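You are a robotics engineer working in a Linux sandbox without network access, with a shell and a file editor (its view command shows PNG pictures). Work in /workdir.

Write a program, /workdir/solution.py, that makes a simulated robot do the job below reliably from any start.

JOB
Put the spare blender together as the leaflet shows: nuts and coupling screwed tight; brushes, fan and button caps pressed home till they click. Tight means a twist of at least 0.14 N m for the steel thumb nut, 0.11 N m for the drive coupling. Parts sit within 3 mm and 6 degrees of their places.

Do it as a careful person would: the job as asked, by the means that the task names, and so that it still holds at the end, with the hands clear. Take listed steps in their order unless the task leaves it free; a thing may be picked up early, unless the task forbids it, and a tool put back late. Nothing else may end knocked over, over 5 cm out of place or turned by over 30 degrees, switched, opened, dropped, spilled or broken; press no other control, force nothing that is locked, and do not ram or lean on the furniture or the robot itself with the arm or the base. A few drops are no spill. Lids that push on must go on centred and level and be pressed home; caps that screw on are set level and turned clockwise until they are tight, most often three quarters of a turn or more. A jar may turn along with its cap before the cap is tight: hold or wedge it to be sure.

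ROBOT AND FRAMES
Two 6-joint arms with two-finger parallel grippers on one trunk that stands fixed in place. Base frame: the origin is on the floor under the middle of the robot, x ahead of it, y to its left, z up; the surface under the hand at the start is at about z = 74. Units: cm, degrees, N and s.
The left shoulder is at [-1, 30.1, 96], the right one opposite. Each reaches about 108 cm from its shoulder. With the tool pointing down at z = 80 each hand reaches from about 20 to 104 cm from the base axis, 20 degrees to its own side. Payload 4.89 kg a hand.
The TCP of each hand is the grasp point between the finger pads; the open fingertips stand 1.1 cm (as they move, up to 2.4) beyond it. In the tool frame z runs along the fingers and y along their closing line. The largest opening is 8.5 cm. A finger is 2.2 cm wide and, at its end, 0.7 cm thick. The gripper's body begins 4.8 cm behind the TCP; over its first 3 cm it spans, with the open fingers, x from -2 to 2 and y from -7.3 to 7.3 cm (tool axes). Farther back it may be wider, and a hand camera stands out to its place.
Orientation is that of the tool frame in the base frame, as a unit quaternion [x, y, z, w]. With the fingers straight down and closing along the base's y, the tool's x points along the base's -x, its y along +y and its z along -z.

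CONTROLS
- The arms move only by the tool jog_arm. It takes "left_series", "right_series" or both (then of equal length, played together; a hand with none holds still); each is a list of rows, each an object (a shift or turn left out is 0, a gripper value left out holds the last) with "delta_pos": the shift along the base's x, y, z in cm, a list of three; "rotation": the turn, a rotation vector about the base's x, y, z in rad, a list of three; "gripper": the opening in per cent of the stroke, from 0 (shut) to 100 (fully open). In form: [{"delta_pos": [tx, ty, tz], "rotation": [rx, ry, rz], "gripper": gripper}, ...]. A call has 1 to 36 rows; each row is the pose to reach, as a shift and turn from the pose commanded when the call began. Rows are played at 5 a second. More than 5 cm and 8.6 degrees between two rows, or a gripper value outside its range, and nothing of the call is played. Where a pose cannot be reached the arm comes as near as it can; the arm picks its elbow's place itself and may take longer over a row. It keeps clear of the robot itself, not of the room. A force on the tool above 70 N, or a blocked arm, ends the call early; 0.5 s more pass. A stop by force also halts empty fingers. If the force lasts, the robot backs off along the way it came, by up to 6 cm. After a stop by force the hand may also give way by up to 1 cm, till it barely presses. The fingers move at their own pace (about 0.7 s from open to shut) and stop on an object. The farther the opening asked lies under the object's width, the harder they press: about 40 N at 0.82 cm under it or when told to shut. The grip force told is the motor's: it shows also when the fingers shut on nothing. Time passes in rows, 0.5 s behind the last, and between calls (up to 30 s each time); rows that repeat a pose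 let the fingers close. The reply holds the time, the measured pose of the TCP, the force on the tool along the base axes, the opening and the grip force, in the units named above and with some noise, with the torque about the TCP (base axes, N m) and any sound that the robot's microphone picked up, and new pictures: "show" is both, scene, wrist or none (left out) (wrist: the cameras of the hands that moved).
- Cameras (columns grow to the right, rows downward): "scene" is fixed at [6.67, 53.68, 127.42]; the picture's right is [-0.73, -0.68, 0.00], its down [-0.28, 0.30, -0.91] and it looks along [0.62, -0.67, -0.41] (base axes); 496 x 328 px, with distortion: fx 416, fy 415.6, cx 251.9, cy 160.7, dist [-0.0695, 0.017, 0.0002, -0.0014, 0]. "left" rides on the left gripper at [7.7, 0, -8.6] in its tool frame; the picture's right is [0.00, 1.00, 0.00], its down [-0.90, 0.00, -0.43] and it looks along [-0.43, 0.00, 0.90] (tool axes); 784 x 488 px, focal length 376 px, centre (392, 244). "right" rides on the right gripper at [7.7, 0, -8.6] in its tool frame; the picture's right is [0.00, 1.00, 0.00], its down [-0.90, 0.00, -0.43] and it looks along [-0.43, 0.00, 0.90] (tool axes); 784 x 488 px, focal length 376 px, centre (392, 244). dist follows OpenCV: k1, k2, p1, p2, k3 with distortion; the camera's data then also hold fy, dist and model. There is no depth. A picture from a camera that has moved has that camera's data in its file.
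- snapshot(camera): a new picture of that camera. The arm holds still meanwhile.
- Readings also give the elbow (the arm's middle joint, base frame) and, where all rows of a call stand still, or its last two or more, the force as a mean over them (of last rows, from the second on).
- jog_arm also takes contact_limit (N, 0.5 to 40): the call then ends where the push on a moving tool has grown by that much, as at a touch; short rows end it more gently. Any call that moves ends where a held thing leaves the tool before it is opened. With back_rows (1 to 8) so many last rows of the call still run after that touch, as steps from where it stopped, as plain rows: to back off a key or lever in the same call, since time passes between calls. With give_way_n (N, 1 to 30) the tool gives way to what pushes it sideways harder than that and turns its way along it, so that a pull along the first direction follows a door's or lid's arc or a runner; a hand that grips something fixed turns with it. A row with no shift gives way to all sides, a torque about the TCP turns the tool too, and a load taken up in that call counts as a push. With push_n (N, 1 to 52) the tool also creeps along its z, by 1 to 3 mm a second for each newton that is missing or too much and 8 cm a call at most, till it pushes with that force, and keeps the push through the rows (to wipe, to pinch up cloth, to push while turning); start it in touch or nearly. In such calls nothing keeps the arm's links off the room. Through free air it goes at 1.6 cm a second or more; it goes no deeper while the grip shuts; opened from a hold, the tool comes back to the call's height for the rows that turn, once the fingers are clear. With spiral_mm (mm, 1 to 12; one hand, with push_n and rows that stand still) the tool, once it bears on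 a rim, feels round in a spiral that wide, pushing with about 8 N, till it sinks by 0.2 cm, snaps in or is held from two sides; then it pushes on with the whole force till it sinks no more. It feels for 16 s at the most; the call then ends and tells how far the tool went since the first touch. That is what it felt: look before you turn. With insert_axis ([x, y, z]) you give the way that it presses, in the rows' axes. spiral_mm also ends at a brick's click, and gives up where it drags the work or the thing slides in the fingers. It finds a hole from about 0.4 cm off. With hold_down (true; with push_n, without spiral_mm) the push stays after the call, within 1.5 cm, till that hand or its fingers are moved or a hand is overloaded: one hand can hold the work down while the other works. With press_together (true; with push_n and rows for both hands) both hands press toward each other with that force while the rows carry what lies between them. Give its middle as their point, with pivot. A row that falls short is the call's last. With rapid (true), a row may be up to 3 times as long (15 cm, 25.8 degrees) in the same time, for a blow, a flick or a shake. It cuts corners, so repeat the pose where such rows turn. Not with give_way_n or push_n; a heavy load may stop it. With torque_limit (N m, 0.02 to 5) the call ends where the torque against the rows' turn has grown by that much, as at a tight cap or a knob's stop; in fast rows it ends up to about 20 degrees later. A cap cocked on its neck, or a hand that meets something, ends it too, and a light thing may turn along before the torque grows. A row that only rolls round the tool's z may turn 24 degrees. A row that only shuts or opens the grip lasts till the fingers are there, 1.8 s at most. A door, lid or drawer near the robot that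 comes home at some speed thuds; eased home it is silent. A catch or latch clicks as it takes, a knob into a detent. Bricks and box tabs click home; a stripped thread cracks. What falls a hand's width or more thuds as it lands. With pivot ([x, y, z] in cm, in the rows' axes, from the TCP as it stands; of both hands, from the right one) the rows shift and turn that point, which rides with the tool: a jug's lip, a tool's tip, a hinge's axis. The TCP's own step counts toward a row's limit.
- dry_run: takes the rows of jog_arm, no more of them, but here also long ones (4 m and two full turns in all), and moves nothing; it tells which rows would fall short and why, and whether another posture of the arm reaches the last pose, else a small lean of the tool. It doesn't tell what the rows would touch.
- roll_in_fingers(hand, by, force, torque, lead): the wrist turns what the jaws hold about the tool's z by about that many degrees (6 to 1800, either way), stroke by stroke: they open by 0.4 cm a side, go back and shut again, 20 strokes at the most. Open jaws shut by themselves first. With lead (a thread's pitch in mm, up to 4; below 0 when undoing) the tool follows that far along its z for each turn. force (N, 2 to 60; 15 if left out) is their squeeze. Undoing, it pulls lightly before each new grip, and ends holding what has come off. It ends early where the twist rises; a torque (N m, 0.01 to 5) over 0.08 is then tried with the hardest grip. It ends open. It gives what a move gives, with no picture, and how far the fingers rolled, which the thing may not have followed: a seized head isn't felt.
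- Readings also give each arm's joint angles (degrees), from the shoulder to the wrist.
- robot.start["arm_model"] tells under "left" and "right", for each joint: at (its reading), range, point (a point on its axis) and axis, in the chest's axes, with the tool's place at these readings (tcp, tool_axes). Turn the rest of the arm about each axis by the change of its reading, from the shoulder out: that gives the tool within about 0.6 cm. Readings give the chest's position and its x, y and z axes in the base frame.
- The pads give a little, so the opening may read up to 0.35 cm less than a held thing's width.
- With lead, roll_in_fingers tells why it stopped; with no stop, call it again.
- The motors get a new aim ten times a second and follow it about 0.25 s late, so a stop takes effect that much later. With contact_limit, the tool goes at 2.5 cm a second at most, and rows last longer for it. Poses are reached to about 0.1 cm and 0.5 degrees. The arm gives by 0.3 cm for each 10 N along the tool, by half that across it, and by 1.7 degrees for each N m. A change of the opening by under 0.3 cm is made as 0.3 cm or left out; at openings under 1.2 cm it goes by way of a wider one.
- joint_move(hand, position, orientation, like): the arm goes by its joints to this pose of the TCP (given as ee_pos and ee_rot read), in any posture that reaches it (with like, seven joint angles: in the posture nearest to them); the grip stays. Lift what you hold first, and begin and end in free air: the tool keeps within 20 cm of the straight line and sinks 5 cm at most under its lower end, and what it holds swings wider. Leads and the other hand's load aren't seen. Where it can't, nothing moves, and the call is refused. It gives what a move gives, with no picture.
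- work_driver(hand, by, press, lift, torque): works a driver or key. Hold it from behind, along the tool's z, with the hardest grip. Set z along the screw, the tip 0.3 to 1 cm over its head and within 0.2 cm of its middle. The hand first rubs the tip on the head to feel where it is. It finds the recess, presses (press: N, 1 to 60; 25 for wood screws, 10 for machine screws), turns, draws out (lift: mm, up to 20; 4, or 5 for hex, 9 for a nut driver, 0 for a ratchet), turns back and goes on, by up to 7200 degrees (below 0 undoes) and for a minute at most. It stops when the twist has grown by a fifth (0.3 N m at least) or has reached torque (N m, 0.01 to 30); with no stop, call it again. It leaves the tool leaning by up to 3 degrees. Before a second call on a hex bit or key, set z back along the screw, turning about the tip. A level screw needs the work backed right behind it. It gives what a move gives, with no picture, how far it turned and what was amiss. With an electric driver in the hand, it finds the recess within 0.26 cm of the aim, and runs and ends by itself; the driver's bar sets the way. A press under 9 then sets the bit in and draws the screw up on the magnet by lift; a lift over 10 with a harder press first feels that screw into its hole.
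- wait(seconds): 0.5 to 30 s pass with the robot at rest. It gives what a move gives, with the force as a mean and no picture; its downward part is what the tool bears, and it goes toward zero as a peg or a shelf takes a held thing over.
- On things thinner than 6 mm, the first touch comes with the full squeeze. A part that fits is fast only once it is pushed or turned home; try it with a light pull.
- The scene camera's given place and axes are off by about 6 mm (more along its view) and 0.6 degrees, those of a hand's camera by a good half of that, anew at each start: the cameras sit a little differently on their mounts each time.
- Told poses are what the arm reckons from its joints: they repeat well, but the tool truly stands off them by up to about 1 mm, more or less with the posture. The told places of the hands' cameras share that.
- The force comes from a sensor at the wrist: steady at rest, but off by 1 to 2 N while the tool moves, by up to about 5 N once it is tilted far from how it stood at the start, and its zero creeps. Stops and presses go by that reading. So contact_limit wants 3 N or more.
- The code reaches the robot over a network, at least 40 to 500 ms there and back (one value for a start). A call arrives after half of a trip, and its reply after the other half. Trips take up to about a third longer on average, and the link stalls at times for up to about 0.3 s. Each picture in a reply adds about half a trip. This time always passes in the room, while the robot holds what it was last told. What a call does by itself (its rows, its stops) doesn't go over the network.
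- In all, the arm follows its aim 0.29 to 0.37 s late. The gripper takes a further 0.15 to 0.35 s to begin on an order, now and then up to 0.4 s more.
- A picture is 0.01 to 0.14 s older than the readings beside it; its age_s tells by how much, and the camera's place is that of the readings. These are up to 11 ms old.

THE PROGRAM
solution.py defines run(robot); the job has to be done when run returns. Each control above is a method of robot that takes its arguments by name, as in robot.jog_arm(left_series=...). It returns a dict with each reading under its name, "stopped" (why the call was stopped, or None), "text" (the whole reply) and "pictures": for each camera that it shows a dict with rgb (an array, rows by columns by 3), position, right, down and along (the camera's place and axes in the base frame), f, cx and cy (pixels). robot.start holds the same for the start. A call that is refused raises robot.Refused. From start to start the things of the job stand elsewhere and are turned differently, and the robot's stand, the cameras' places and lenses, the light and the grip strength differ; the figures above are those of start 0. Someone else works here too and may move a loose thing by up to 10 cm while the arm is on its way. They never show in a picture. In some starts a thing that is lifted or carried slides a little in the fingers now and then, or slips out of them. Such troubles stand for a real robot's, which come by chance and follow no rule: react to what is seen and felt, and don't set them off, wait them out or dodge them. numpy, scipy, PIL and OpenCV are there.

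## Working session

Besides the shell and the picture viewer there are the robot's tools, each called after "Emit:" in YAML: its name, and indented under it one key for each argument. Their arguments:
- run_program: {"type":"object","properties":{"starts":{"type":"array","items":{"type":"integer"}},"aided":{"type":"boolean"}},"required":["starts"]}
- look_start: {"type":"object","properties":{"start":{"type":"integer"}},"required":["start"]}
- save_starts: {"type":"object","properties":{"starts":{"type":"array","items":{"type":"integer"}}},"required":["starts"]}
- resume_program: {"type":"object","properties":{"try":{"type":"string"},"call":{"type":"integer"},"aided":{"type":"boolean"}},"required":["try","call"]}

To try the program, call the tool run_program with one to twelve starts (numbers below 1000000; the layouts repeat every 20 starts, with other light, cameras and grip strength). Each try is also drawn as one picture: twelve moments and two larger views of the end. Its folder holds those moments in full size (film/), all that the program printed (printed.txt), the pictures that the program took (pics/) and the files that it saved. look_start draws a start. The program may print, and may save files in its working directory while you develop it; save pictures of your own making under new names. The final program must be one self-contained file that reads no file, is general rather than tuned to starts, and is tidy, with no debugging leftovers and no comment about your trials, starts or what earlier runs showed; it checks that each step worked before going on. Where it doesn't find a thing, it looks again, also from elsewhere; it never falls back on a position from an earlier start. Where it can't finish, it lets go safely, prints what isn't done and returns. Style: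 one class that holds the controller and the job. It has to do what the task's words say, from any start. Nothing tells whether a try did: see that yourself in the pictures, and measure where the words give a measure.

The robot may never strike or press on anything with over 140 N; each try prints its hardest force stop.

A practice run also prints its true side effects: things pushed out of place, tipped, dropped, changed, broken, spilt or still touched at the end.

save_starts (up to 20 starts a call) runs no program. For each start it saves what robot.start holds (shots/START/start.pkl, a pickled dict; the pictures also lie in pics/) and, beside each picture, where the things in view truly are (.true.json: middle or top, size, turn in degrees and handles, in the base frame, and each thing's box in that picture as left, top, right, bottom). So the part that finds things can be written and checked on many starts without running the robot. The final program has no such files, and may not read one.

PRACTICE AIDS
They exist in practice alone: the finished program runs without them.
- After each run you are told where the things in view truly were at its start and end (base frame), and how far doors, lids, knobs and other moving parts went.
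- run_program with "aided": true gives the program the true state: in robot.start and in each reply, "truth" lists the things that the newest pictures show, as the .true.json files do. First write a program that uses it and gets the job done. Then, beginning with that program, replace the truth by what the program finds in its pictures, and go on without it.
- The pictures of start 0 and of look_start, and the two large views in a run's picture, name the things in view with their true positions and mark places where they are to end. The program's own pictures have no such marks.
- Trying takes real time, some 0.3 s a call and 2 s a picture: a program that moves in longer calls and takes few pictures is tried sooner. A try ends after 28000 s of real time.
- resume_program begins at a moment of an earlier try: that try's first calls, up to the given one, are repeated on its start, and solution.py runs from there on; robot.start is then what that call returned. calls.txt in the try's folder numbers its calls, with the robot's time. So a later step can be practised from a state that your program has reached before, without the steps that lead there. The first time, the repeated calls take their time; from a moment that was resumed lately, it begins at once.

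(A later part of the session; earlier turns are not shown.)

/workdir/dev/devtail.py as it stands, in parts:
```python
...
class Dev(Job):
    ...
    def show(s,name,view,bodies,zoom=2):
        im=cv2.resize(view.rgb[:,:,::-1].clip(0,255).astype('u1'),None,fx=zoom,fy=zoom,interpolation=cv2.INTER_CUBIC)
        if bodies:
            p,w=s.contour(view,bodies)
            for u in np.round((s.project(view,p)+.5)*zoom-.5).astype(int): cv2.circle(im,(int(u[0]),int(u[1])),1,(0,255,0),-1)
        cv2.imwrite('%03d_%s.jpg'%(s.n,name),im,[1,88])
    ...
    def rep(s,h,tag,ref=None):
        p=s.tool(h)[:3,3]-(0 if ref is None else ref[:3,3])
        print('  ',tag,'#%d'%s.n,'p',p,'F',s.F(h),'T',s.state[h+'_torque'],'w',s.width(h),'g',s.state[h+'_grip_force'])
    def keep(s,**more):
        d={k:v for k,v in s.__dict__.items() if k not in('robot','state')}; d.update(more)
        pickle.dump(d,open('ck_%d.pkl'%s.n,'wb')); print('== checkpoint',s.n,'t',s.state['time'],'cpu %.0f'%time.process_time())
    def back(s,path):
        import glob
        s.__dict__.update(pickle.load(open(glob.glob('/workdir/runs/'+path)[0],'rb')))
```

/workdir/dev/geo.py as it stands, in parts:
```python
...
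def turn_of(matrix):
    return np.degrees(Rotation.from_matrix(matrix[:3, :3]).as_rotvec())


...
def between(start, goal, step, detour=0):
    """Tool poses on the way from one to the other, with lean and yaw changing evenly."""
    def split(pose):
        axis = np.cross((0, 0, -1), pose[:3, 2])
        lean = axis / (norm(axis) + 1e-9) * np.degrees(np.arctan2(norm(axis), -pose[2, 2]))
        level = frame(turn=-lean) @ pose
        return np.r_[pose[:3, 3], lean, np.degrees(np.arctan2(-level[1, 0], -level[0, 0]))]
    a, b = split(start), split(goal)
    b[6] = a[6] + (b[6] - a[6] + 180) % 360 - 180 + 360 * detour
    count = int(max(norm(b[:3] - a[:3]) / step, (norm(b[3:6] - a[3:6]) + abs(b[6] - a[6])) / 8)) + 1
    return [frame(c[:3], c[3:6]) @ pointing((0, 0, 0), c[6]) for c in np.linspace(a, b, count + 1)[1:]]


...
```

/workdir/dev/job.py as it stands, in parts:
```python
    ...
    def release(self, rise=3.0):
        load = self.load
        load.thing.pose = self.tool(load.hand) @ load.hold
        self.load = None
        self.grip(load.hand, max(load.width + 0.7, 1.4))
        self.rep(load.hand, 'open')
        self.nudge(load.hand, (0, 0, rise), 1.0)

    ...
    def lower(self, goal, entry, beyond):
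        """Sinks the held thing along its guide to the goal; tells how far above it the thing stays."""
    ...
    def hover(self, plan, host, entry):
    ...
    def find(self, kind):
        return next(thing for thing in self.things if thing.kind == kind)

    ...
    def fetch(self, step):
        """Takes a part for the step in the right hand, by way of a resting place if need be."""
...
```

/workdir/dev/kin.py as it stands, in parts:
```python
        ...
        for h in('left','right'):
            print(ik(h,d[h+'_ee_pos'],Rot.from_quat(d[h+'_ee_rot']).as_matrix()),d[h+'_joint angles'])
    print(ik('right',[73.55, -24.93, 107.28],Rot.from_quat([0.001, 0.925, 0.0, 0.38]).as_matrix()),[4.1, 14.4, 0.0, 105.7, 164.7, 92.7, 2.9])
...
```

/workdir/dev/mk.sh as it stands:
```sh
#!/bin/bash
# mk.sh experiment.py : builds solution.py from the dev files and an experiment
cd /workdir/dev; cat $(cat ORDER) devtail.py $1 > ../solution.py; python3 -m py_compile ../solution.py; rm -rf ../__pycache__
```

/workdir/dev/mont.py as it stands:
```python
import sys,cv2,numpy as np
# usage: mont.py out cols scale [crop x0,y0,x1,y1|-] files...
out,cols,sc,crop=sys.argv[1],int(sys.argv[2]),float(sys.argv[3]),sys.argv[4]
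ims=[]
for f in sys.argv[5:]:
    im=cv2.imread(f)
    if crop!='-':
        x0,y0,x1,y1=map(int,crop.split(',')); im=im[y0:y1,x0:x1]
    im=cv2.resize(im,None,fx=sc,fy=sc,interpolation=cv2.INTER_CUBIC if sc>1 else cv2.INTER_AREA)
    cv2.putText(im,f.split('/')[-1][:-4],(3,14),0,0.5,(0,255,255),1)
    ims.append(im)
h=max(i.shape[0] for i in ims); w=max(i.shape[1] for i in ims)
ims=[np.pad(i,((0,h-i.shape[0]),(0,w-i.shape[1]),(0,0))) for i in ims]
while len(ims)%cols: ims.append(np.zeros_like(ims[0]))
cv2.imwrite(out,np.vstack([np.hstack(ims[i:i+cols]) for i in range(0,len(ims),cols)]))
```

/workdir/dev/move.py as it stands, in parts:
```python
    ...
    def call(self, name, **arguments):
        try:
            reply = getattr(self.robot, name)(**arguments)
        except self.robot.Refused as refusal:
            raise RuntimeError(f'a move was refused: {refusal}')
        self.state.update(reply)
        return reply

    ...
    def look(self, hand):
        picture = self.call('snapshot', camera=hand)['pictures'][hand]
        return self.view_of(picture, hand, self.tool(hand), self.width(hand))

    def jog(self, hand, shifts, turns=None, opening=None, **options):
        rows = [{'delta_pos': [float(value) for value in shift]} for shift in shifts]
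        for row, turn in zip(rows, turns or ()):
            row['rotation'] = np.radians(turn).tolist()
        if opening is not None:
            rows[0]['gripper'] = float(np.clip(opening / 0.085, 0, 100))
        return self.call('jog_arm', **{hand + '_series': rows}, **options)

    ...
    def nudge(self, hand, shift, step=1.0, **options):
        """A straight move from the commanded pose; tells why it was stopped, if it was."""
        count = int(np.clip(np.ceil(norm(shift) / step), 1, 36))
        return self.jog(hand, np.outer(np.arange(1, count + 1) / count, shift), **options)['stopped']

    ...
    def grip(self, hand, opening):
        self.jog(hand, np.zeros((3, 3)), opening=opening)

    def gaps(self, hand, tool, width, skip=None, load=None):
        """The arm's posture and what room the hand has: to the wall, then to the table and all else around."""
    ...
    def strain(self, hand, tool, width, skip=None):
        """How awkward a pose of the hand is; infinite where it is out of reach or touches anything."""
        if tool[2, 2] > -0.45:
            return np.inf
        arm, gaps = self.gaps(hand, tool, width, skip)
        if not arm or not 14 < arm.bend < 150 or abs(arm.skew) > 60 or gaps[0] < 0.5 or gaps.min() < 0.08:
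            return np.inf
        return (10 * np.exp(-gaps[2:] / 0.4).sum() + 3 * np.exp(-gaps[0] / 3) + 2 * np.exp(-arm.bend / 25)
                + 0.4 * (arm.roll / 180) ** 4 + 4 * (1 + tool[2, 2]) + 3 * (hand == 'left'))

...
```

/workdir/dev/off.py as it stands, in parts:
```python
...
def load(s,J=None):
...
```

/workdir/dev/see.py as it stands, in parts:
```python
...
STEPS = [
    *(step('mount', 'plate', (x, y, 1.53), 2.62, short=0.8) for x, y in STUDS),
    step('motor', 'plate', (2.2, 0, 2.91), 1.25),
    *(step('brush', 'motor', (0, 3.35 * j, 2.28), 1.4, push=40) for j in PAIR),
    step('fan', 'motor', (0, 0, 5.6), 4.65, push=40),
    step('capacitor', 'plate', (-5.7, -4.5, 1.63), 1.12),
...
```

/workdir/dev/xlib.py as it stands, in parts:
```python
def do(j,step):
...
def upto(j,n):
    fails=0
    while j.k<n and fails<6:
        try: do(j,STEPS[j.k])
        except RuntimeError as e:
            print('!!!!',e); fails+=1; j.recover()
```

View /workdir/view/a.jpg

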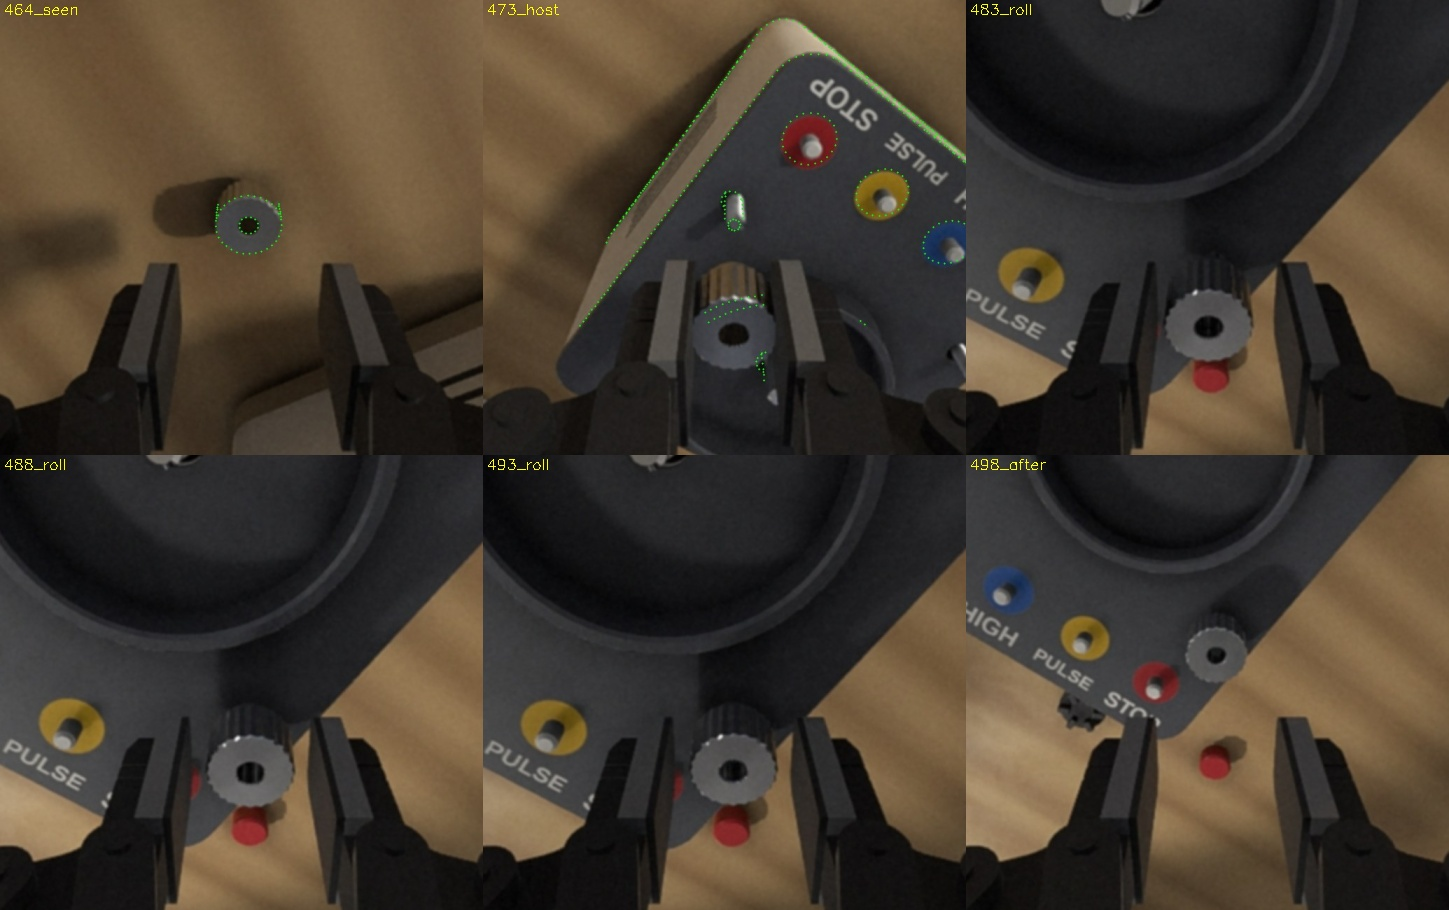

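```bash
cd /workdir && cat dev/xlib.py > dev/x2.py; cat >> dev/x2.py <<'E'
def twist(j,h,tool,deg,n,**o):
    for k in range(n):
        r=j.jog(h,np.zeros((5,3)),[(0,0,-deg*f) for f in (1/3,2/3,1,1,1)],**o); j.rep(h,'turn %.0f roll %.0f'%(turn_of(j.tool(h)@inverse(tool))[2],j.state[h+'_joint angles'][-1]),tool)
        if r['stopped']: return True
def run(robot):
    j=Dev(robot); j.back('012_*/ck_481.pkl'); h='right'
    tool=j.goal@inverse(j.load.hold)
    j.jog(h,np.zeros((3,3)),push_n=8,spiral_mm=4); j.rep(h,'spiral',tool)
    j.jog(h,np.zeros((4,3)),push_n=8); j.rep(h,'push',tool)
    for s in range(4):
        if twist(j,h,tool,45,6,push_n=5,torque_limit=.2): break
        j.grip(h,2.9)
        j.jog(h,np.zeros((13,3)),[(0,0,270*min(k+1,12)/12) for k in range(13)]); j.rep(h,'back',tool)
        j.grip(h,1.0)
    j.grip(h,2.9); j.show('roll',j.look(h),[])
    j.nudge(h,(0,0,6)); j.show('after',j.look(h),[])
E
dev/mk.sh x2.py
```

```text
(no output)
```

Emit:
resume_program:
  try: "012_start22"
  call: 481

```text
start 22: the program ran to its end; ended at 887 s after 42 calls; force stops 0; side effects: none; picture: runs/013_start22/film.png
truly, at the start (base frame, cm): rubber mount middle [51.6, 9.9, 74.7], turned -118.0 degrees; rubber mount middle [50.0, -3.9, 74.7], turned 8.0 degrees; rubber mount middle [55.6, 12.0, 74.7], turned 82.0 degrees; rubber mount middle [77.1, -3.1, 74.7], turned -4.0 degrees; blender motor middle [53.8, -32.2, 79.1], turned 91.0 degrees; circuit board middle [73.4, -9.8, 77.0], turned -78.0 degrees; capacitor middle [67.2, -6.2, 75.6], turned 162.0 degrees; blender housing middle [71.2, 8.6, 78.6], turned 178.0 degrees; blender deck middle [73.3, -44.3, 75.1], turned 75.0 degrees; shaft seal middle [41.8, -1.5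, 74.4], turned 65.0 degrees; carbon brush middle [50.8, 1.6, 74.7], turned 69.0 degrees; carbon brush middle [51.1, 15.6, 74.7], turned -107.0 degrees; cooling fan middle [76.0, -23.8, 74.7], turned -8.0 degrees; steel thumb nut middle [61.6, -31.9, 75.0], turned -147.0 degrees; steel thumb nut middle [44.7, -42.5, 75.0], turned -94.0 degrees; drive coupling middle [43.7, -21.5, 75.0], turned -64.0 degrees
truly, at the end (base frame, cm): blender motor middle [61.0, -17.3, 82.1], turned 90.0 degrees; blender housing middle [58.9, -17.3, 80.2], turned 90.0 degrees; blender deck middle [58.9, -17.2, 85.9], turned -90.0 degrees; shaft seal middle [41.8, -1.5, 74.4], turned 65.0 degrees; steel thumb nut middle [56.2, -22.8, 86.7], turned -102.0 degrees; steel thumb nut middle [44.7, -42.5, 75.0], turned -94.0 degrees; drive coupling middle [43.7, -21.5, 75.0], turned -64.0 degrees; green button cap middle [42.9, -51.2, 74.6], turned -55.0 degrees; blue button cap middle [46.4, -9.1, 74.6], turned -74.0 degrees; yellow button cap middle [45.3, -38.1, 74.6], turned -38.0 degrees; red button cap middle [44.8, -31.0, 74.6], turned -148.0 degrees; blender chassis middle [58.9, -17.3, 80.5], turned -90.0 degrees; brush stand middle [58.7, -0.5, 75.0], turned -90.0 degrees; card stand middle [74.1, -9.6, 74.7], turned -75.0 degrees; oak stave middle [52.1, 45.3, 78.2], turned -90.0 degrees; oak stave middle [52.1, 40.8, 78.2], turned -90.0 degrees
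8 p [0.1  0.17 0.53] F [4.9 4.1 3.3] T [-0.02, -0.01, 0.04] w 1.96 g 31.5
   #489 jog_arm right hand out of reach, approached as far as the arm can: row 1 (row 1: joint 6 at its end (1 is at the shoulder); short by 0.0 cm and 15.0 degrees)
   turn 155 roll 175 #489 p [0.1  0.17 0.53] F [4.8 4.1 3.2] T [-0.01, -0.01, 0.05] w 1.96 g 31.9
   back #491 p [-0.14  0.01  0.24] F [ 1.   0.3 -0.4] T [-0.05, 0.13, 0.02] w 2.83 g 0.1
   turn 20 roll -49 #493 p [-0.14  0.03  0.27] F [0.  0.3 4.6] T [-0.02, 0.15, 0.04] w 1.92 g 36.7
   turn -25 roll -4 #494 p [-0.19  0.13  0.22] F [-3.2  1.8  5.6] T [-0.03, 0.17, 0.05] w 1.92 g 36.9
   turn -70 roll 41 #495 p [-0.17  0.21  0.23] F [-0.8  5.7  4.4] T [-0.07, 0.14, 0.05] w 1.92 g 36.1
   turn -115 roll 86 #496 p [-0.08  0.28  0.2 ] F [1.6 6.3 6.3] T [0.0, 0.13, 0.03] w 1.92 g 36.4
   turn -160 roll 130 #497 p [0.02 0.24 0.19] F [4.1 7.  5.8] T [-0.01, 0.16, 0.04] w 1.92 g 36.8
   turn 155 roll 176 #498 p [0.05 0.17 0.17] F [3.9 6.7 5.4] T [-0.11, 0.0, 0.04] w 1.92 g 36.3
   back #500 p [-0.08  0.01 -0.08] F [ 0.8  0.1 -0.7] T [-0.03, 0.11, 0.02] w 2.93 g 0.1
   turn 20 roll -49 #502 p [-0.15  0.04 -0.08] F [-0.4  0.3  5. ] T [-0.04, 0.15, 0.03] w 1.92 g 32.2
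   turn -25 roll -4 #503 p [-0.19  0.12 -0.09] F [-3.3  2.2  5.4] T [-0.04, 0.12, 0.03] w 1.92 g 32.6
   turn -70 roll 41 #504 p [-0.17  0.2  -0.11] F [-0.9  5.5  5.2] T [-0.09, 0.15, 0.05] w 1.92 g 32.9
   turn -115 roll 86 #505 p [-0.09  0.27 -0.12] F [0.  5.9 4.3] T [-0.09, 0.14, 0.04] w 1.92 g 32.4
   turn -160 roll 130 #506 p [-0.01  0.22 -0.12] F [4.5 7.8 3.1] T [-0.08, -0.05, 0.02] w 1.92 g 32.2
   turn 155 roll 175 #507 p [ 0.04  0.15 -0.13] F [4.2 4.9 5.5] T [-0.11, -0.05, 0.03] w 1.92 g 32.7
   back #509 p [-0.1   0.01 -0.43] F [ 0.7  0.3 -0.6] T [-0.05, 0.1, 0.0] w 2.93 g 0.0
   turn 20 roll -49 #511 p [-0.15  0.03 -0.43] F [-1.   0.5  4.8] T [-0.06, 0.13, 0.05] w 1.92 g 32.0
   turn -25 roll -4 #512 p [-0.21  0.13 -0.45] F [-3.9  2.3  5.7] T [-0.08, 0.07, 0.04] w 1.92 g 31.9
   turn -70 roll 41 #513 p [-0.17  0.2  -0.47] F [-0.5  6.   4.9] T [-0.11, 0.18, 0.06] w 1.92 g 32.2
   turn -115 roll 86 #514 p [-0.12  0.24 -0.46] F [1.3 6.4 4.8] T [-0.08, 0.16, 0.04] w 1.92 g 32.3
   turn -160 roll 130 #515 p [-0.03  0.18 -0.49] F [3.  6.3 4.2] T [-0.11, 0.23, 0.03] w 1.92 g 32.4
   turn 155 roll 176 #516 p [ 0.04  0.14 -0.49] F [3.7 3.8 6.2] T [-0.12, 0.12, 0.02] w 1.92 g 31.6
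   back #518 p [-0.1   0.14 -0.57] F [0.5 2.7 6. ] T [0.07, 0.26, -0.06] w 2.93 g 0.2
```

```bash
cd /workdir && cut -c1-180 runs/013_*/printed.txt | head -40
```

```text
   #482 jog_arm the right tool went since the first touch: [-0.07, 0.01, -0.89] | stopped in row 3 (right hand): it sank and bears again, or is held from two sides; the commanded p
   spiral #482 p [-0.14  0.1   0.58] F [0.5 0.6 0.3] T [-0.01, 0.11, 0.04] w 1.96 g 30.9
   push #483 p [-0.14  0.1   0.57] F [-1.4 -0.1  7.2] T [-0.02, 0.1, 0.05] w 1.96 g 31.7
   turn -45 roll 16 #484 p [-0.14  0.19  0.54] F [-1.   3.1  4.7] T [-0.03, 0.2, 0.04] w 1.96 g 31.5
   turn -90 roll 61 #485 p [-0.08  0.26  0.54] F [1.2 6.2 3.5] T [0.0, 0.16, 0.04] w 1.96 g 31.3
   turn -135 roll 106 #486 p [-0.    0.29  0.52] F [4.7 4.6 6. ] T [0.07, 0.03, 0.03] w 1.96 g 31.2
   turn 180 roll 151 #487 p [0.08 0.22 0.53] F [3.9 4.8 5.7] T [-0.05, -0.02, 0.03] w 1.96 g 30.7
   #488 jog_arm right hand out of reach, approached as far as the arm can: row 2 (row 2: joint 6 at its end (1 is at the shoulder); short by 0.0 cm and 5.0 degrees)
   turn 155 roll 175 #488 p [0.1  0.17 0.53] F [4.9 4.1 3.3] T [-0.02, -0.01, 0.04] w 1.96 g 31.5
   #489 jog_arm right hand out of reach, approached as far as the arm can: row 1 (row 1: joint 6 at its end (1 is at the shoulder); short by 0.0 cm and 15.0 degrees)
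   turn 155 roll 175 #489 p [0.1  0.17 0.53] F [4.8 4.1 3.2] T [-0.01, -0.01, 0.05] w 1.96 g 31.9
   back #491 p [-0.14  0.01  0.24] F [ 1.   0.3 -0.4] T [-0.05, 0.13, 0.02] w 2.83 g 0.1
   turn 20 roll -49 #493 p [-0.14  0.03  0.27] F [0.  0.3 4.6] T [-0.02, 0.15, 0.04] w 1.92 g 36.7
   turn -25 roll -4 #494 p [-0.19  0.13  0.22] F [-3.2  1.8  5.6] T [-0.03, 0.17, 0.05] w 1.92 g 36.9
   turn -70 roll 41 #495 p [-0.17  0.21  0.23] F [-0.8  5.7  4.4] T [-0.07, 0.14, 0.05] w 1.92 g 36.1
   turn -115 roll 86 #496 p [-0.08  0.28  0.2 ] F [1.6 6.3 6.3] T [0.0, 0.13, 0.03] w 1.92 g 36.4
   turn -160 roll 130 #497 p [0.02 0.24 0.19] F [4.1 7.  5.8] T [-0.01, 0.16, 0.04] w 1.92 g 36.8
   turn 155 roll 176 #498 p [0.05 0.17 0.17] F [3.9 6.7 5.4] T [-0.11, 0.0, 0.04] w 1.92 g 36.3
   back #500 p [-0.08  0.01 -0.08] F [ 0.8  0.1 -0.7] T [-0.03, 0.11, 0.02] w 2.93 g 0.1
   turn 20 roll -49 #502 p [-0.15  0.04 -0.08] F [-0.4  0.3  5. ] T [-0.04, 0.15, 0.03] w 1.92 g 32.2
   turn -25 roll -4 #503 p [-0.19  0.12 -0.09] F [-3.3  2.2  5.4] T [-0.04, 0.12, 0.03] w 1.92 g 32.6
   turn -70 roll 41 #504 p [-0.17  0.2  -0.11] F [-0.9  5.5  5.2] T [-0.09, 0.15, 0.05] w 1.92 g 32.9
   turn -115 roll 86 #505 p [-0.09  0.27 -0.12] F [0.  5.9 4.3] T [-0.09, 0.14, 0.04] w 1.92 g 32.4
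   turn -160 roll 130 #506 p [-0.01  0.22 -0.12] F [4.5 7.8 3.1] T [-0.08, -0.05, 0.02] w 1.92 g 32.2
   turn 155 roll 175 #507 p [ 0.04  0.15 -0.13] F [4.2 4.9 5.5] T [-0.11, -0.05, 0.03] w 1.92 g 32.7
   back #509 p [-0.1   0.01 -0.43] F [ 0.7  0.3 -0.6] T [-0.05, 0.1, 0.0] w 2.93 g 0.0
   turn 20 roll -49 #511 p [-0.15  0.03 -0.43] F [-1.   0.5  4.8] T [-0.06, 0.13, 0.05] w 1.92 g 32.0
   turn -25 roll -4 #512 p [-0.21  0.13 -0.45] F [-3.9  2.3  5.7] T [-0.08, 0.07, 0.04] w 1.92 g 31.9
   turn -70 roll 41 #513 p [-0.17  0.2  -0.47] F [-0.5  6.   4.9] T [-0.11, 0.18, 0.06] w 1.92 g 32.2
   turn -115 roll 86 #514 p [-0.12  0.24 -0.46] F [1.3 6.4 4.8] T [-0.08, 0.16, 0.04] w 1.92 g 32.3
   turn -160 roll 130 #515 p [-0.03  0.18 -0.49] F [3.  6.3 4.2] T [-0.11, 0.23, 0.03] w 1.92 g 32.4
   turn 155 roll 176 #516 p [ 0.04  0.14 -0.49] F [3.7 3.8 6.2] T [-0.12, 0.12, 0.02] w 1.92 g 31.6
   back #518 p [-0.1   0.14 -0.57] F [0.5 2.7 6. ] T [0.07, 0.26, -0.06] w 2.93 g 0.2
```

```bash
cd /workdir
cat dev/xlib.py > dev/x2.py; cat >> dev/x2.py <<'E'
def roll(j,h,tool,torque,by=720,n=6):
    for k in range(n):
        r=j.call('roll_in_fingers',hand=h,by=by,force=15,torque=torque,lead=1.0); j.rep(h,'roll %.0f'%j.state[h+'_joint angles'][-1],tool)
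        print({k:v for k,v in r.items() if not k.startswith(('left','right','chest','text','pic'))})
        if r['stopped'] or r.get('fingers rolled',0)<by-5: break
def run(robot):
    j=Dev(robot); j.back('012_*/ck_481.pkl'); j.n=496; h='right'
    tool=j.goal@inverse(j.load.hold)
    roll(j,h,tool,.18)
    t=j.load.thing; j.release(5); t.pose=j.goal; t.seat=True
    j.show('after',j.look(h),[])
    j.k=14; j.keep()
    do(j,STEPS[14])
    step=STEPS[15]
    plan=j.fetch(step); host=j.find(step.host)
    goal=j.hover(plan,host,step.entry)
    tool=goal@inverse(j.load.hold); j.keep(goal=goal)
    j.lower(goal,step.entry,.3)
    r=j.jog(h,np.zeros((4,3)),push_n=8); j.rep(h,'push',tool)
    j.keep(goal=goal)
    roll(j,h,tool,.15,360,12)
    t=j.load.thing; j.release(5); t.pose=j.goal; t.seat=True
    j.show('after',j.look(h),[])
    j.k=16; j.keep()
    upto(j,20)
E
sed -i 's/np.linspace(a, b, count + 1)\[1:\]\]/np.linspace(a, b, count + 1)[1:]]/' dev/geo.py
python3 - <<'E'
s=open('/workdir/dev/move.py').read()
s=s.replace("abs(arm.skew) > 60 or gaps[0]","abs(arm.skew) > 60 or abs(arm.roll) > 168 or gaps[0]")
open('/workdir/dev/move.py','w').write(s)
E
dev/mk.sh x2.py
```

```text
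(no output)
```

Emit:
resume_program:
  try: "012_start22"
  call: 496

```text
start 22: the program ran to its end; ended at 1755 s after 211 calls; force stops 0; side effects: none; picture: runs/014_start22/film.png
truly, at the start (base frame, cm): rubber mount middle [51.6, 9.9, 74.7], turned -118.0 degrees; rubber mount middle [50.0, -3.9, 74.7], turned 8.0 degrees; rubber mount middle [55.6, 12.0, 74.7], turned 82.0 degrees; rubber mount middle [77.1, -3.1, 74.7], turned -4.0 degrees; blender motor middle [53.8, -32.2, 79.1], turned 91.0 degrees; circuit board middle [73.4, -9.8, 77.0], turned -78.0 degrees; capacitor middle [67.2, -6.2, 75.6], turned 162.0 degrees; blender housing middle [71.2, 8.6, 78.6], turned 178.0 degrees; blender deck middle [73.3, -44.3, 75.1], turned 75.0 degrees; shaft seal middle [41.8, -1.5, 74.4], turned 65.0 degrees; carbon brush middle [50.8, 1.6, 74.7], turned 69.0 degrees; carbon brush middle [51.1, 15.6, 74.7], turned -107.0 degrees; cooling fan middle [76.0, -23.8, 74.7], turned -8.0 degrees; steel thumb nut middle [61.6, -31.9, 75.0], turned -147.0 degrees; steel thumb nut middle [44.7, -42.5, 75.0], turned -94.0 degrees; drive coupling middle [43.7, -21.5, 75.0], turned -64.0 degrees
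truly, at the end (base frame, cm): blender housing middle [58.9, -17.3, 80.2], turned 89.0 degrees; blender deck middle [58.9, -17.3, 85.9], turned -91.0 degrees; shaft seal middle [61.1, -17.3, 86.7], turned -88.0 degrees; steel thumb nut middle [56.1, -22.7, 86.4], turned -13.0 degrees; steel thumb nut middle [44.7, -42.5, 75.0], turned -94.0 degrees; drive coupling middle [61.0, -17.3, 88.1], turned -169.0 degrees; green button cap middle [53.2, -12.4, 86.1], turned 28.0 degrees; blue button cap middle [53.1, -15.6, 86.1], turned -171.0 degrees; yellow button cap middle [53.1, -18.8, 86.1], turned 154.0 degrees; red button cap middle [53.0, -22.0, 86.1], turned 151.0 degrees; blender chassis middle [58.8, -17.2, 80.5], turned -91.0 degrees; oak stave middle [52.1, 45.3, 78.2], turned -90.0 degrees; oak stave middle [52.1, 40.8, 78.2], turned -90.0 degrees; oak stave middle [52.1, 36.3, 78.2], turned -90.0 degrees; oak stave middle [56.9, 45.3, 78.2], turned -90.0 degrees; oak stave middle [56.9, 40.8, 78.2], turned -90.0 degrees
0.66] F [ 1.2  2.5 -0.8] T [-0.15, 0.27, 0.02] w 2.03 g 35.4
   #669 jog_arm the right tool went since the first touch: [-0.14, 0.1, 0.01] | stopped in row 3 (right hand): it sank and bears again, or is held from two sides; the commanded pose is now the measured one
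   spiral #669 p [-0.12  0.16  0.21] F [-0.2  2.   0.9] T [-0.19, 0.29, 0.01] w 2.03 g 35.9
   push 8 #670 p [-0.12  0.16  0.19] F [-3.5  0.5  8. ] T [-0.24, 0.35, 0.01] w 2.03 g 35.5
   #671 jog_arm heard: snap
   push 16 #671 p [-0.15  0.15  0.12] F [-5.1 -0.4 15.6] T [-0.24, 0.46, 0.02] w 2.03 g 35.9
   relaxed #672 p [-0.14  0.15  0.12] F [-2.1  0.3  3.6] T [-0.19, 0.43, 0.02] w 2.03 g 35.2
   open #673 p [ 53.04 -18.78  88.13] F [1.6 1.2 0.2] T [-0.18, 0.23, 0.03] w 2.75 g 0.1
placed [-0.06 -0.01  0.25  0.19  0.02  0.  ] 0.91 100
== checkpoint 678 t 1704.8 cpu 15
#### step 19 red
plan red right 22.98 direct [ 53.15 -22.15  85.36] tool z [ 0. -0. -1.] x [-0.67  0.74  0.  ]
seen red [ 44.75 -31.13  74.02] [ 0.02 -0.    0.02] [ 0.   -0.02 -0.  ] match 0.91 paint 0.64 spread [0.11 0.08 0.32]
   at #688 p [-0.02 -0.   -0.  ] F [1.7 1.5 0.3] T [-0.2, 0.26, 0.03] w 3.44 g 0.0
   grip #689 p [-0.03 -0.   -0.  ] F [1.7 1.5 0.4] T [-0.2, 0.26, 0.04] w 2.07 g 36.0
   lifted #690 p [-0.04  0.02  2.45] F [ 1.2  1.8 -0.3] T [-0.26, 0.21, 0.01] w 2.07 g 36.7
held red [ 0.   -0.09 -0.06] [ 0.   -0.02  0.  ] match [0.73 0.74 0.12] 37
held red [-0.    0.05 -0.08] [ 0.   -0.02 -0.  ] match [0.73 0.73 0.14] 36
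group [-0.09 -0.06 -0.  ] [-0.01  0.17 -1.21] match 0.76 845
host deck [ 0.    0.   -0.02  0.04 -0.23 -0.12] match 0.81 386 spread [0.13 0.07 0.18]
== checkpoint 693 t 1735.1 cpu 23
   above #696 p [-0.02  0.02  1.15] F [1.6 1.4 0. ] T [-0.2, 0.25, 0.04] w 2.07 g 35.8
   #697 jog_arm stopped in row 8 (right hand): touch
   down #697 p [-0.01  0.01  0.25] F [2.  1.3 1.2] T [-0.15, 0.31, 0.05] w 2.07 g 35.9
   #698 jog_arm stopped in row 3 (right hand): touch
   down #698 p [0.   0.02 0.25] F [1.7 1.5 1.7] T [-0.19, 0.3, 0.04] w 2.07 g 36.5
   push 8 #699 p [0.   0.02 0.24] F [0.  0.6 8.2] T [-0.17, 0.31, 0.04] w 2.07 g 36.2
   #700 jog_arm heard: snap
   push 16 #700 p [-0.06  0.02  0.11] F [-3.2  0.  16.1] T [-0.21, 0.38, 0.03] w 2.07 g 35.7
   relaxed #701 p [-0.07  0.02  0.11] F [1.1 1.2 3.2] T [-0.2, 0.28, 0.03] w 2.07 g 36.3
   open #702 p [ 53.06 -21.96  87.99] F [1.1 1.4 0. ] T [-0.17, 0.19, 0.05] w 2.72 g 0.1
placed [-0.02  0.02  0.19 -0.2  -0.25 -0.01] 0.92 100
== checkpoint 707 t 1754.7 cpu 23
```

```bash
cd /workdir && cut -c1-260 runs/014_*/printed.txt | grep -v "   at #\|lifted\|checkpoint\|   open\|   above" | head -130
```

```text
   #497 roll_in_fingers fingers rolled: 199.0 | strokes: 4 | stopped: the twist at the wrist rose to the torque asked for
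   roll -4 #497 p [-0.03  0.23  0.57] F [ 0.8  0.9 -0.7] T [-0.13, 0.11, 0.02] w 2.96 g 0.0
{'stopped': 'the twist at the wrist rose to the torque asked for', 'time': 1046.0, 'fingers rolled': 199.0, 'strokes': 4}
#### step 14 seal
plan seal right 1.78 direct [ 61.21 -17.47  85.3 ] tool z [ 0. -0. -1.] x [-0.66  0.75  0.  ]
seen seal [41.82 -1.61 73.95] [ 0.06  0.04 -0.04] [ 0.   -0.01  0.  ] match 0.90 paint 0.57 spread [0.08 0.07 0.26]
   grip #507 p [ 0.03 -0.02 -0.01] F [ 0.3  0.7 -0.1] T [-0.07, 0.08, 0.04] w 2.39 g 5.2
held seal [-0.   -0.05 -0.03] [ 0.  0. -0.] match [0.62 0.62 0.19] 69
held seal [-0.   -0.02 -0.09] [ 0.  0. -0.] match [0.52 0.53 0.21] 68
group [-0.    0.06 -0.01] [ 0.04  0.21 -0.37] match 0.74 665
host deck [-0.    0.    0.   -0.05 -0.2   0.05] match 0.83 515 spread [0.05 0.05 0.12]
   #516 jog_arm stopped in row 10 (right hand): touch
   down #516 p [ 0.01 -0.01  1.11] F [0.8 0.4 0.5] T [-0.12, 0.14, 0.02] w 2.39 g 8.7
   #517 jog_arm stopped in row 4 (right hand): touch
   down #517 p [-0.   -0.01  1.08] F [0.4 0.7 0.1] T [-0.11, 0.1, 0.02] w 2.39 g 8.1
   push 8 #518 p [ 0.01 -0.01  1.06] F [-1.5 -0.3  9.1] T [-0.12, 0.16, 0.03] w 2.39 g 8.4
   relaxed #519 p [-0.02 -0.01  1.04] F [0.1 0.4 2.4] T [-0.11, 0.12, 0.02] w 2.39 g 8.1
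placed [ 0.09 -0.13  1.39  0.02  0.02 -0.  ] 0.60 141
plan coupling right 4.28 direct [ 61.21 -17.4   86.21] tool z [-0. -0. -1.] x [-0.5   0.87 -0.  ]
seen coupling [ 43.75 -21.67  73.96] [ 0.04  0.01 -0.05] [-0.01  0.    0.  ] match 0.72 paint 0.64 spread [0.1  0.09 0.3 ]
   grip #541 p [0.03 0.03 0.02] F [ 0.9  1.  -0.3] T [-0.13, 0.13, 0.03] w 2.96 g 35.1
held coupling [ 0.   -0.03  0.16] [ 0.01 -0.01  0.  ] match [0.75 0.75 0.75] 55
SLID
held coupling [-0.    0.01  0.05] [-0.   -0.03 -0.  ] match [0.64 0.64 0.19] 53
group [-0.    0.01 -0.04] [-0.03 -0.01 -0.32] match 0.68 709
host deck [ 0.    0.    0.   -0.01 -0.02  0.02] match 0.85 500 spread [0.06 0.06 0.12]
   #553 jog_arm stopped in row 4 (right hand): touch
   down #553 p [ 0.13 -0.07  1.33] F [ 1.   1.  -0.7] T [-0.16, 0.14, 0.03] w 2.96 g 35.8
   #554 jog_arm stopped in row 4 (right hand): touch
   down #554 p [ 0.14 -0.07  1.32] F [0.9 1.2 0.9] T [-0.2, 0.15, 0.03] w 2.96 g 35.3
   #555 jog_arm the right tool went since the first touch: [0.24, -0.41, -0.36]
   spiral #555 p [ 0.37 -0.48  0.98] F [ 4.8 -0.9  6.9] T [-0.21, 0.07, 0.03] w 2.96 g 35.4
   push #556 p [ 0.36 -0.46  0.97] F [ 4.2 -0.9  6.6] T [-0.24, 0.09, 0.03] w 2.96 g 35.7
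   #557 roll_in_fingers fingers rolled: 360.0 | strokes: 3
   roll 71 #557 p [ 0.07 -0.11  1.25] F [ 1.   0.8 -0.7] T [-0.11, 0.13, 0.03] w 4.41 g 0.1
{'stopped': None, 'time': 1181.0, 'fingers rolled': 360.0, 'strokes': 3}
   #558 roll_in_fingers fingers rolled: 360.0 | strokes: 3
   roll 71 #558 p [ 0.13 -0.05  1.3 ] F [ 1.3  1.2 -0.4] T [-0.17, 0.2, 0.02] w 4.41 g 0.1
{'stopped': None, 'time': 1211.0, 'fingers rolled': 360.0, 'strokes': 3}
   #559 roll_in_fingers fingers rolled: 360.0 | strokes: 3
   roll 71 #559 p [ 0.05 -0.11  1.32] F [ 1.1  1.1 -0.3] T [-0.18, 0.16, 0.02] w 4.41 g 0.0
{'stopped': None, 'time': 1241.2, 'fingers rolled': 360.0, 'strokes': 3}
   #560 roll_in_fingers fingers rolled: 360.0 | strokes: 3
   roll 71 #560 p [-0.   -0.14  1.37] F [ 1.2  1.3 -0.4] T [-0.19, 0.2, 0.04] w 4.41 g 0.1
{'stopped': None, 'time': 1271.3, 'fingers rolled': 360.0, 'strokes': 3}
   #561 roll_in_fingers fingers rolled: 360.0 | strokes: 3
   roll 71 #561 p [-0.12 -0.04  1.41] F [ 1.3  1.2 -0.6] T [-0.18, 0.19, 0.02] w 4.41 g 0.1
{'stopped': None, 'time': 1301.8, 'fingers rolled': 360.0, 'strokes': 3}
   #562 roll_in_fingers fingers rolled: 360.0 | strokes: 3
   roll 71 #562 p [-0.12 -0.05  1.43] F [ 1.3  1.7 -0.2] T [-0.24, 0.2, 0.03] w 4.41 g 0.1
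{'stopped': None, 'time': 1332.0, 'fingers rolled': 360.0, 'strokes': 3}
   #563 roll_in_fingers fingers rolled: 360.0 | strokes: 3
   roll 71 #563 p [-0.22  0.04  1.49] F [ 1.7  1.5 -0.1] T [-0.2, 0.26, 0.03] w 4.45 g 0.1
{'stopped': None, 'time': 1362.7, 'fingers rolled': 360.0, 'strokes': 3}
   #564 roll_in_fingers fingers rolled: 360.0 | strokes: 3
   roll 71 #564 p [-0.17  0.02  1.51] F [ 1.9  1.4 -0.2] T [-0.19, 0.3, 0.04] w 4.45 g 0.1
{'stopped': None, 'time': 1392.7, 'fingers rolled': 360.0, 'strokes': 3}
   #565 roll_in_fingers fingers rolled: 360.0 | strokes: 3
   roll 72 #565 p [-0.21  0.05  1.52] F [2.  1.3 0.1] T [-0.17, 0.3, 0.03] w 4.45 g 0.0
{'stopped': None, 'time': 1422.8, 'fingers rolled': 360.0, 'strokes': 3}
   #566 roll_in_fingers fingers rolled: 360.0 | strokes: 3
   roll 72 #566 p [-0.18  0.04  1.55] F [ 1.6  1.4 -0.2] T [-0.2, 0.25, 0.04] w 4.45 g 0.0
{'stopped': None, 'time': 1453.3, 'fingers rolled': 360.0, 'strokes': 3}
   #567 roll_in_fingers fingers rolled: 360.0 | strokes: 3
   roll 72 #567 p [-0.19  0.04  1.58] F [2.  1.5 0.1] T [-0.21, 0.3, 0.03] w 4.45 g 0.1
{'stopped': None, 'time': 1483.1, 'fingers rolled': 360.0, 'strokes': 3}
   #568 roll_in_fingers fingers rolled: 360.0 | strokes: 3
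   roll 72 #568 p [-0.12 -0.01  1.61] F [ 1.5  1.5 -0.1] T [-0.21, 0.26, 0.01] w 4.45 g 0.0
{'stopped': None, 'time': 1512.6, 'fingers rolled': 360.0, 'strokes': 3}
#### step 16 green
plan green right 12.48 relay [ 43. -17.  74.] tool z [ 0.05 -0.5  -0.87] x [-0.86  0.14 -0.5 ]
seen green [ 42.79 -51.25  74.06] [0.03 0.1  0.06] [-0.03 -0.01 -0.  ] match 0.85 paint 0.68 spread [0.1  0.22 0.24]
   grip #578 p [ 0.01 -0.01 -0.03] F [ 1.   0.5 -0.5] T [-0.09, 0.14, -0.02] w 2.07 g 37.5
held green [ 0.15 -0.01 -0.28] [ 0.    0.02 -0.  ] match [0.61 0.62 0.13] 47
SLID
   #582 jog_arm stopped in row 8 (right hand): touch
   down #582 p [ 0.04 -0.07  0.08] F [1.3 2.2 0.8] T [-0.22, 0.2, -0.11] w 2.07 g 37.2
plan green right 6.05 direct [ 53.16 -12.54  85.31] tool z [ 0.  0. -1.] x [-0.67 -0.74  0.  ]
seen green [ 43.06 -17.1   73.98] [ 0.06 -0.1  -0.02] [ 0.   -0.02  0.  ] match 0.87 paint 0.72 spread [0.13 0.1  0.37]
   grip #593 p [-0.01  0.01  0.  ] F [1.8 1.1 0.4] T [-0.15, 0.29, 0.03] w 2.07 g 36.1
held green [ 0.   -0.03 -0.03] [-0.   -0.02  0.  ] match [0.76 0.76 0.77] 43
held green [ 0.   -0.02  0.02] [-0.   -0.01  0.  ] match [ 0.61  0.61 -0.01] 37
group [-0.01  0.01  0.08] [-0.03  0.11 -0.36] match 0.65 843
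host deck [ 0.07 -0.02 -0.05 -0.03 -0.05  0.01] match 0.85 465 spread [0.1  0.06 0.16]
   #599 jog_arm stopped in row 8 (right hand): touch
   down #599 p [0.03 0.03 0.17] F [1.7 1.8 2. ] T [-0.21, 0.25, 0.04] w 2.07 g 36.5
   #600 jog_arm stopped in row 3 (right hand): touch
   down #600 p [0.04 0.04 0.17] F [1.2 1.8 1.9] T [-0.21, 0.19, 0.04] w 2.07 g 36.0
   push 8 #601 p [0.04 0.05 0.15] F [2.1 1.7 9.5] T [-0.21, 0.24, 0.05] w 2.07 g 36.3
   push 16 #602 p [0.06 0.06 0.14] F [ 1.2  0.9 14.3] T [-0.19, 0.23, 0.04] w 2.07 g 35.7
   #603 jog_arm heard: snap
   push 26 #603 p [0.03 0.03 0.02] F [-1.6 -0.5 25.5] T [-0.25, 0.33, 0.06] w 2.07 g 35.2
   relaxed #604 p [0.03 0.03 0.02] F [2.8 1.8 6.9] T [-0.2, 0.19, 0.06] w 2.07 g 36.0
placed [-0.01 -0.03  0.24  0.2  -0.18 -0.  ] 0.89 100
#### step 17 blue
plan blue right 9.94 direct [ 53.2  -15.74  85.35] tool z [ 0.  0. -1.] x [ 0.1 -1.   0. ]
seen blue [46.42 -9.16 74.12] [0.06 0.04 0.13] [-0.01  0.01  0.  ] match 0.88 paint 0.67 spread [0.11 0.07 0.32]
   grip #629 p [-0.02  0.04  0.03] F [1.4 1.  0.2] T [-0.16, 0.19, 0.03] w 2.07 g 38.6
held blue [-0.    0.02  0.09] [-0.01 -0.01 -0.  ] match [0.69 0.69 0.69] 38
held blue [-0.   -0.06  0.16] [-0.   -0.01 -0.  ] match [0.57 0.57 0.44] 38
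group [-0.01  0.03 -0.  ] [-0.06  0.06 -0.36] match 0.66 859
host deck [ 0.   -0.   -0.    0.03  0.    0.02] match 0.82 605 spread [0.06 0.05 0.1 ]
   #641 jog_arm stopped in row 6 (right hand): touch
   down #641 p [0.03 0.05 0.77] F [1.5 1.  0.5] T [-0.23, 0.29, 0.04] w 2.07 g 38.3
   #642 jog_arm stopped in row 6 (right hand): touch
   down #642 p [0.02 0.03 0.33] F [1.9 1.2 1.5] T [-0.16, 0.26, 0.04] w 2.07 g 38.1
   #643 jog_arm stopped in row 4 (right hand): touch
   down #643 p [0.02 0.03 0.33] F [1.9 1.3 1.2] T [-0.19, 0.27, 0.05] w 2.07 g 38.2
   #644 jog_arm the right tool went since the first touch: [-0.01, -0.09, 0.02] | stopped in row 3 (right hand): it sank and bears again, or is held from two sides; the commanded pose is now the measured one
   spiral #644 p [ 0.01 -0.06  0.33] F [1.9 2.2 1. ] T [-0.21, 0.29, 0.03] w 2.07 g 38.2
   push 8 #645 p [ 0.05 -0.03  0.32] F [0.6 1.7 7.2] T [-0.24, 0.28, 0.03] w 2.07 g 39.0
   push 16 #646 p [ 0.05 -0.02  0.31] F [-1.9  0.6 14.9] T [-0.25, 0.33, 0.03] w 2.07 g 38.8
   #647 jog_arm heard: snap
   push 26 #647 p [ 0.01 -0.03  0.17] F [-4.1  2.8 22.1] T [-0.2, 0.41, 0.02] w 2.07 g 38.8
   relaxed #648 p [ 0.01 -0.03  0.17] F [-0.2  4.7  5.1] T [-0.21, 0.29, 0.03] w 2.07 g 38.1
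placed [ 0.07 -0.06  0.2   0.17  0.06  0.  ] 0.85 100
#### step 18 yellow
plan yellow right 6.88 direct [ 53.17 -18.91  85.35] tool z [ 0. -0. -1.] x [ 0.1 -1.   0. ]
seen yellow [ 45.2  -38.19  74.03] [0.02 0.05 0.03] [-0.01 -0.   -0.  ] match 0.87 paint 0.78 spread [0.08 0.14 0.38]
   grip #661 p [-0.01 -0.02 -0.  ] F [1.5 1.7 0. ] T [-0.23, 0.23, 0.05] w 2.03 g 35.5
held yellow [-0.    0.03  0.02] [-0.   -0.01  0.  ] match [0.57 0.55 0.07] 35
held yellow [-0.   -0.05  0.19] [ 0.   -0.01 -0.  ] match [0.5 0.5 0.5] 37
SLID
group [-0.02 -0.04  0.01] [-0.21  0.11 -0.31] match 0.68 857
host deck [ 0.    0.02 -0.01  0.2   0.05  0.16] match 0.85 469 spread [0.08 0.09 0.14]
   #667 jog_arm stopped in row 7 (right hand): touch
   down #667 p [0.01 0.09 0.67] F [ 1.5  2.  -0.6] T [-0.18, 0.26, 0.02] w 2.03 g 35.9
   #668 jog_arm stopped in row 4 (right hand): touch
   down #668 p [0.01 0.08 0.66] F [ 1.2  2.5 -0.8] T [-0.15, 0.27, 0.02] w 2.03 g 35.4
   #669 jog_arm the right tool went since the first touch: [-0.14, 0.1, 0.01] | stopped in row 3 (right hand): it sank and bears again, or is held from two sides; the commanded pose is now the measured one
```

```bash
cd /workdir/runs/014_start22; ls *.jpg | head -20 | tr '\n' ' '; python3 ../../dev/mont.py ../../view/a.jpg 3 0.9 500,130,1070,700 498_after.jpg 499_after.jpg 51?_host.jpg 52?_placed.jpg 52?_placed2.jpg 54?_host.jpg 570_after.jpg 2>&1 | tail -1; grep -n "" ../../start0/pics/000_scene.json | head -0
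```

```text
500_after.jpg 504_seen.jpg 509_held.jpg 511_held.jpg 511_host.jpg 525_placed.jpg 525_placed2.jpg 529_seen.jpg 543_held.jpg 545_held.jpg 545_host.jpg 571_after.jpg 575_seen.jpg 580_held.jpg 588_seen.jpg 595_held.jpg 597_held.jpg 597_host.jpg 610_placed.jpg 610_placed2.jpg TypeError: 'NoneType' object is not subscriptable
```

```bash
cd /workdir/runs/014_start22; python3 ../../dev/mont.py ../../view/a.jpg 3 0.85 480,130,1090,730 511_host.jpg 525_placed.jpg 525_placed2.jpg 529_seen.jpg 545_host.jpg 571_after.jpg
```

```text
(no output)
```

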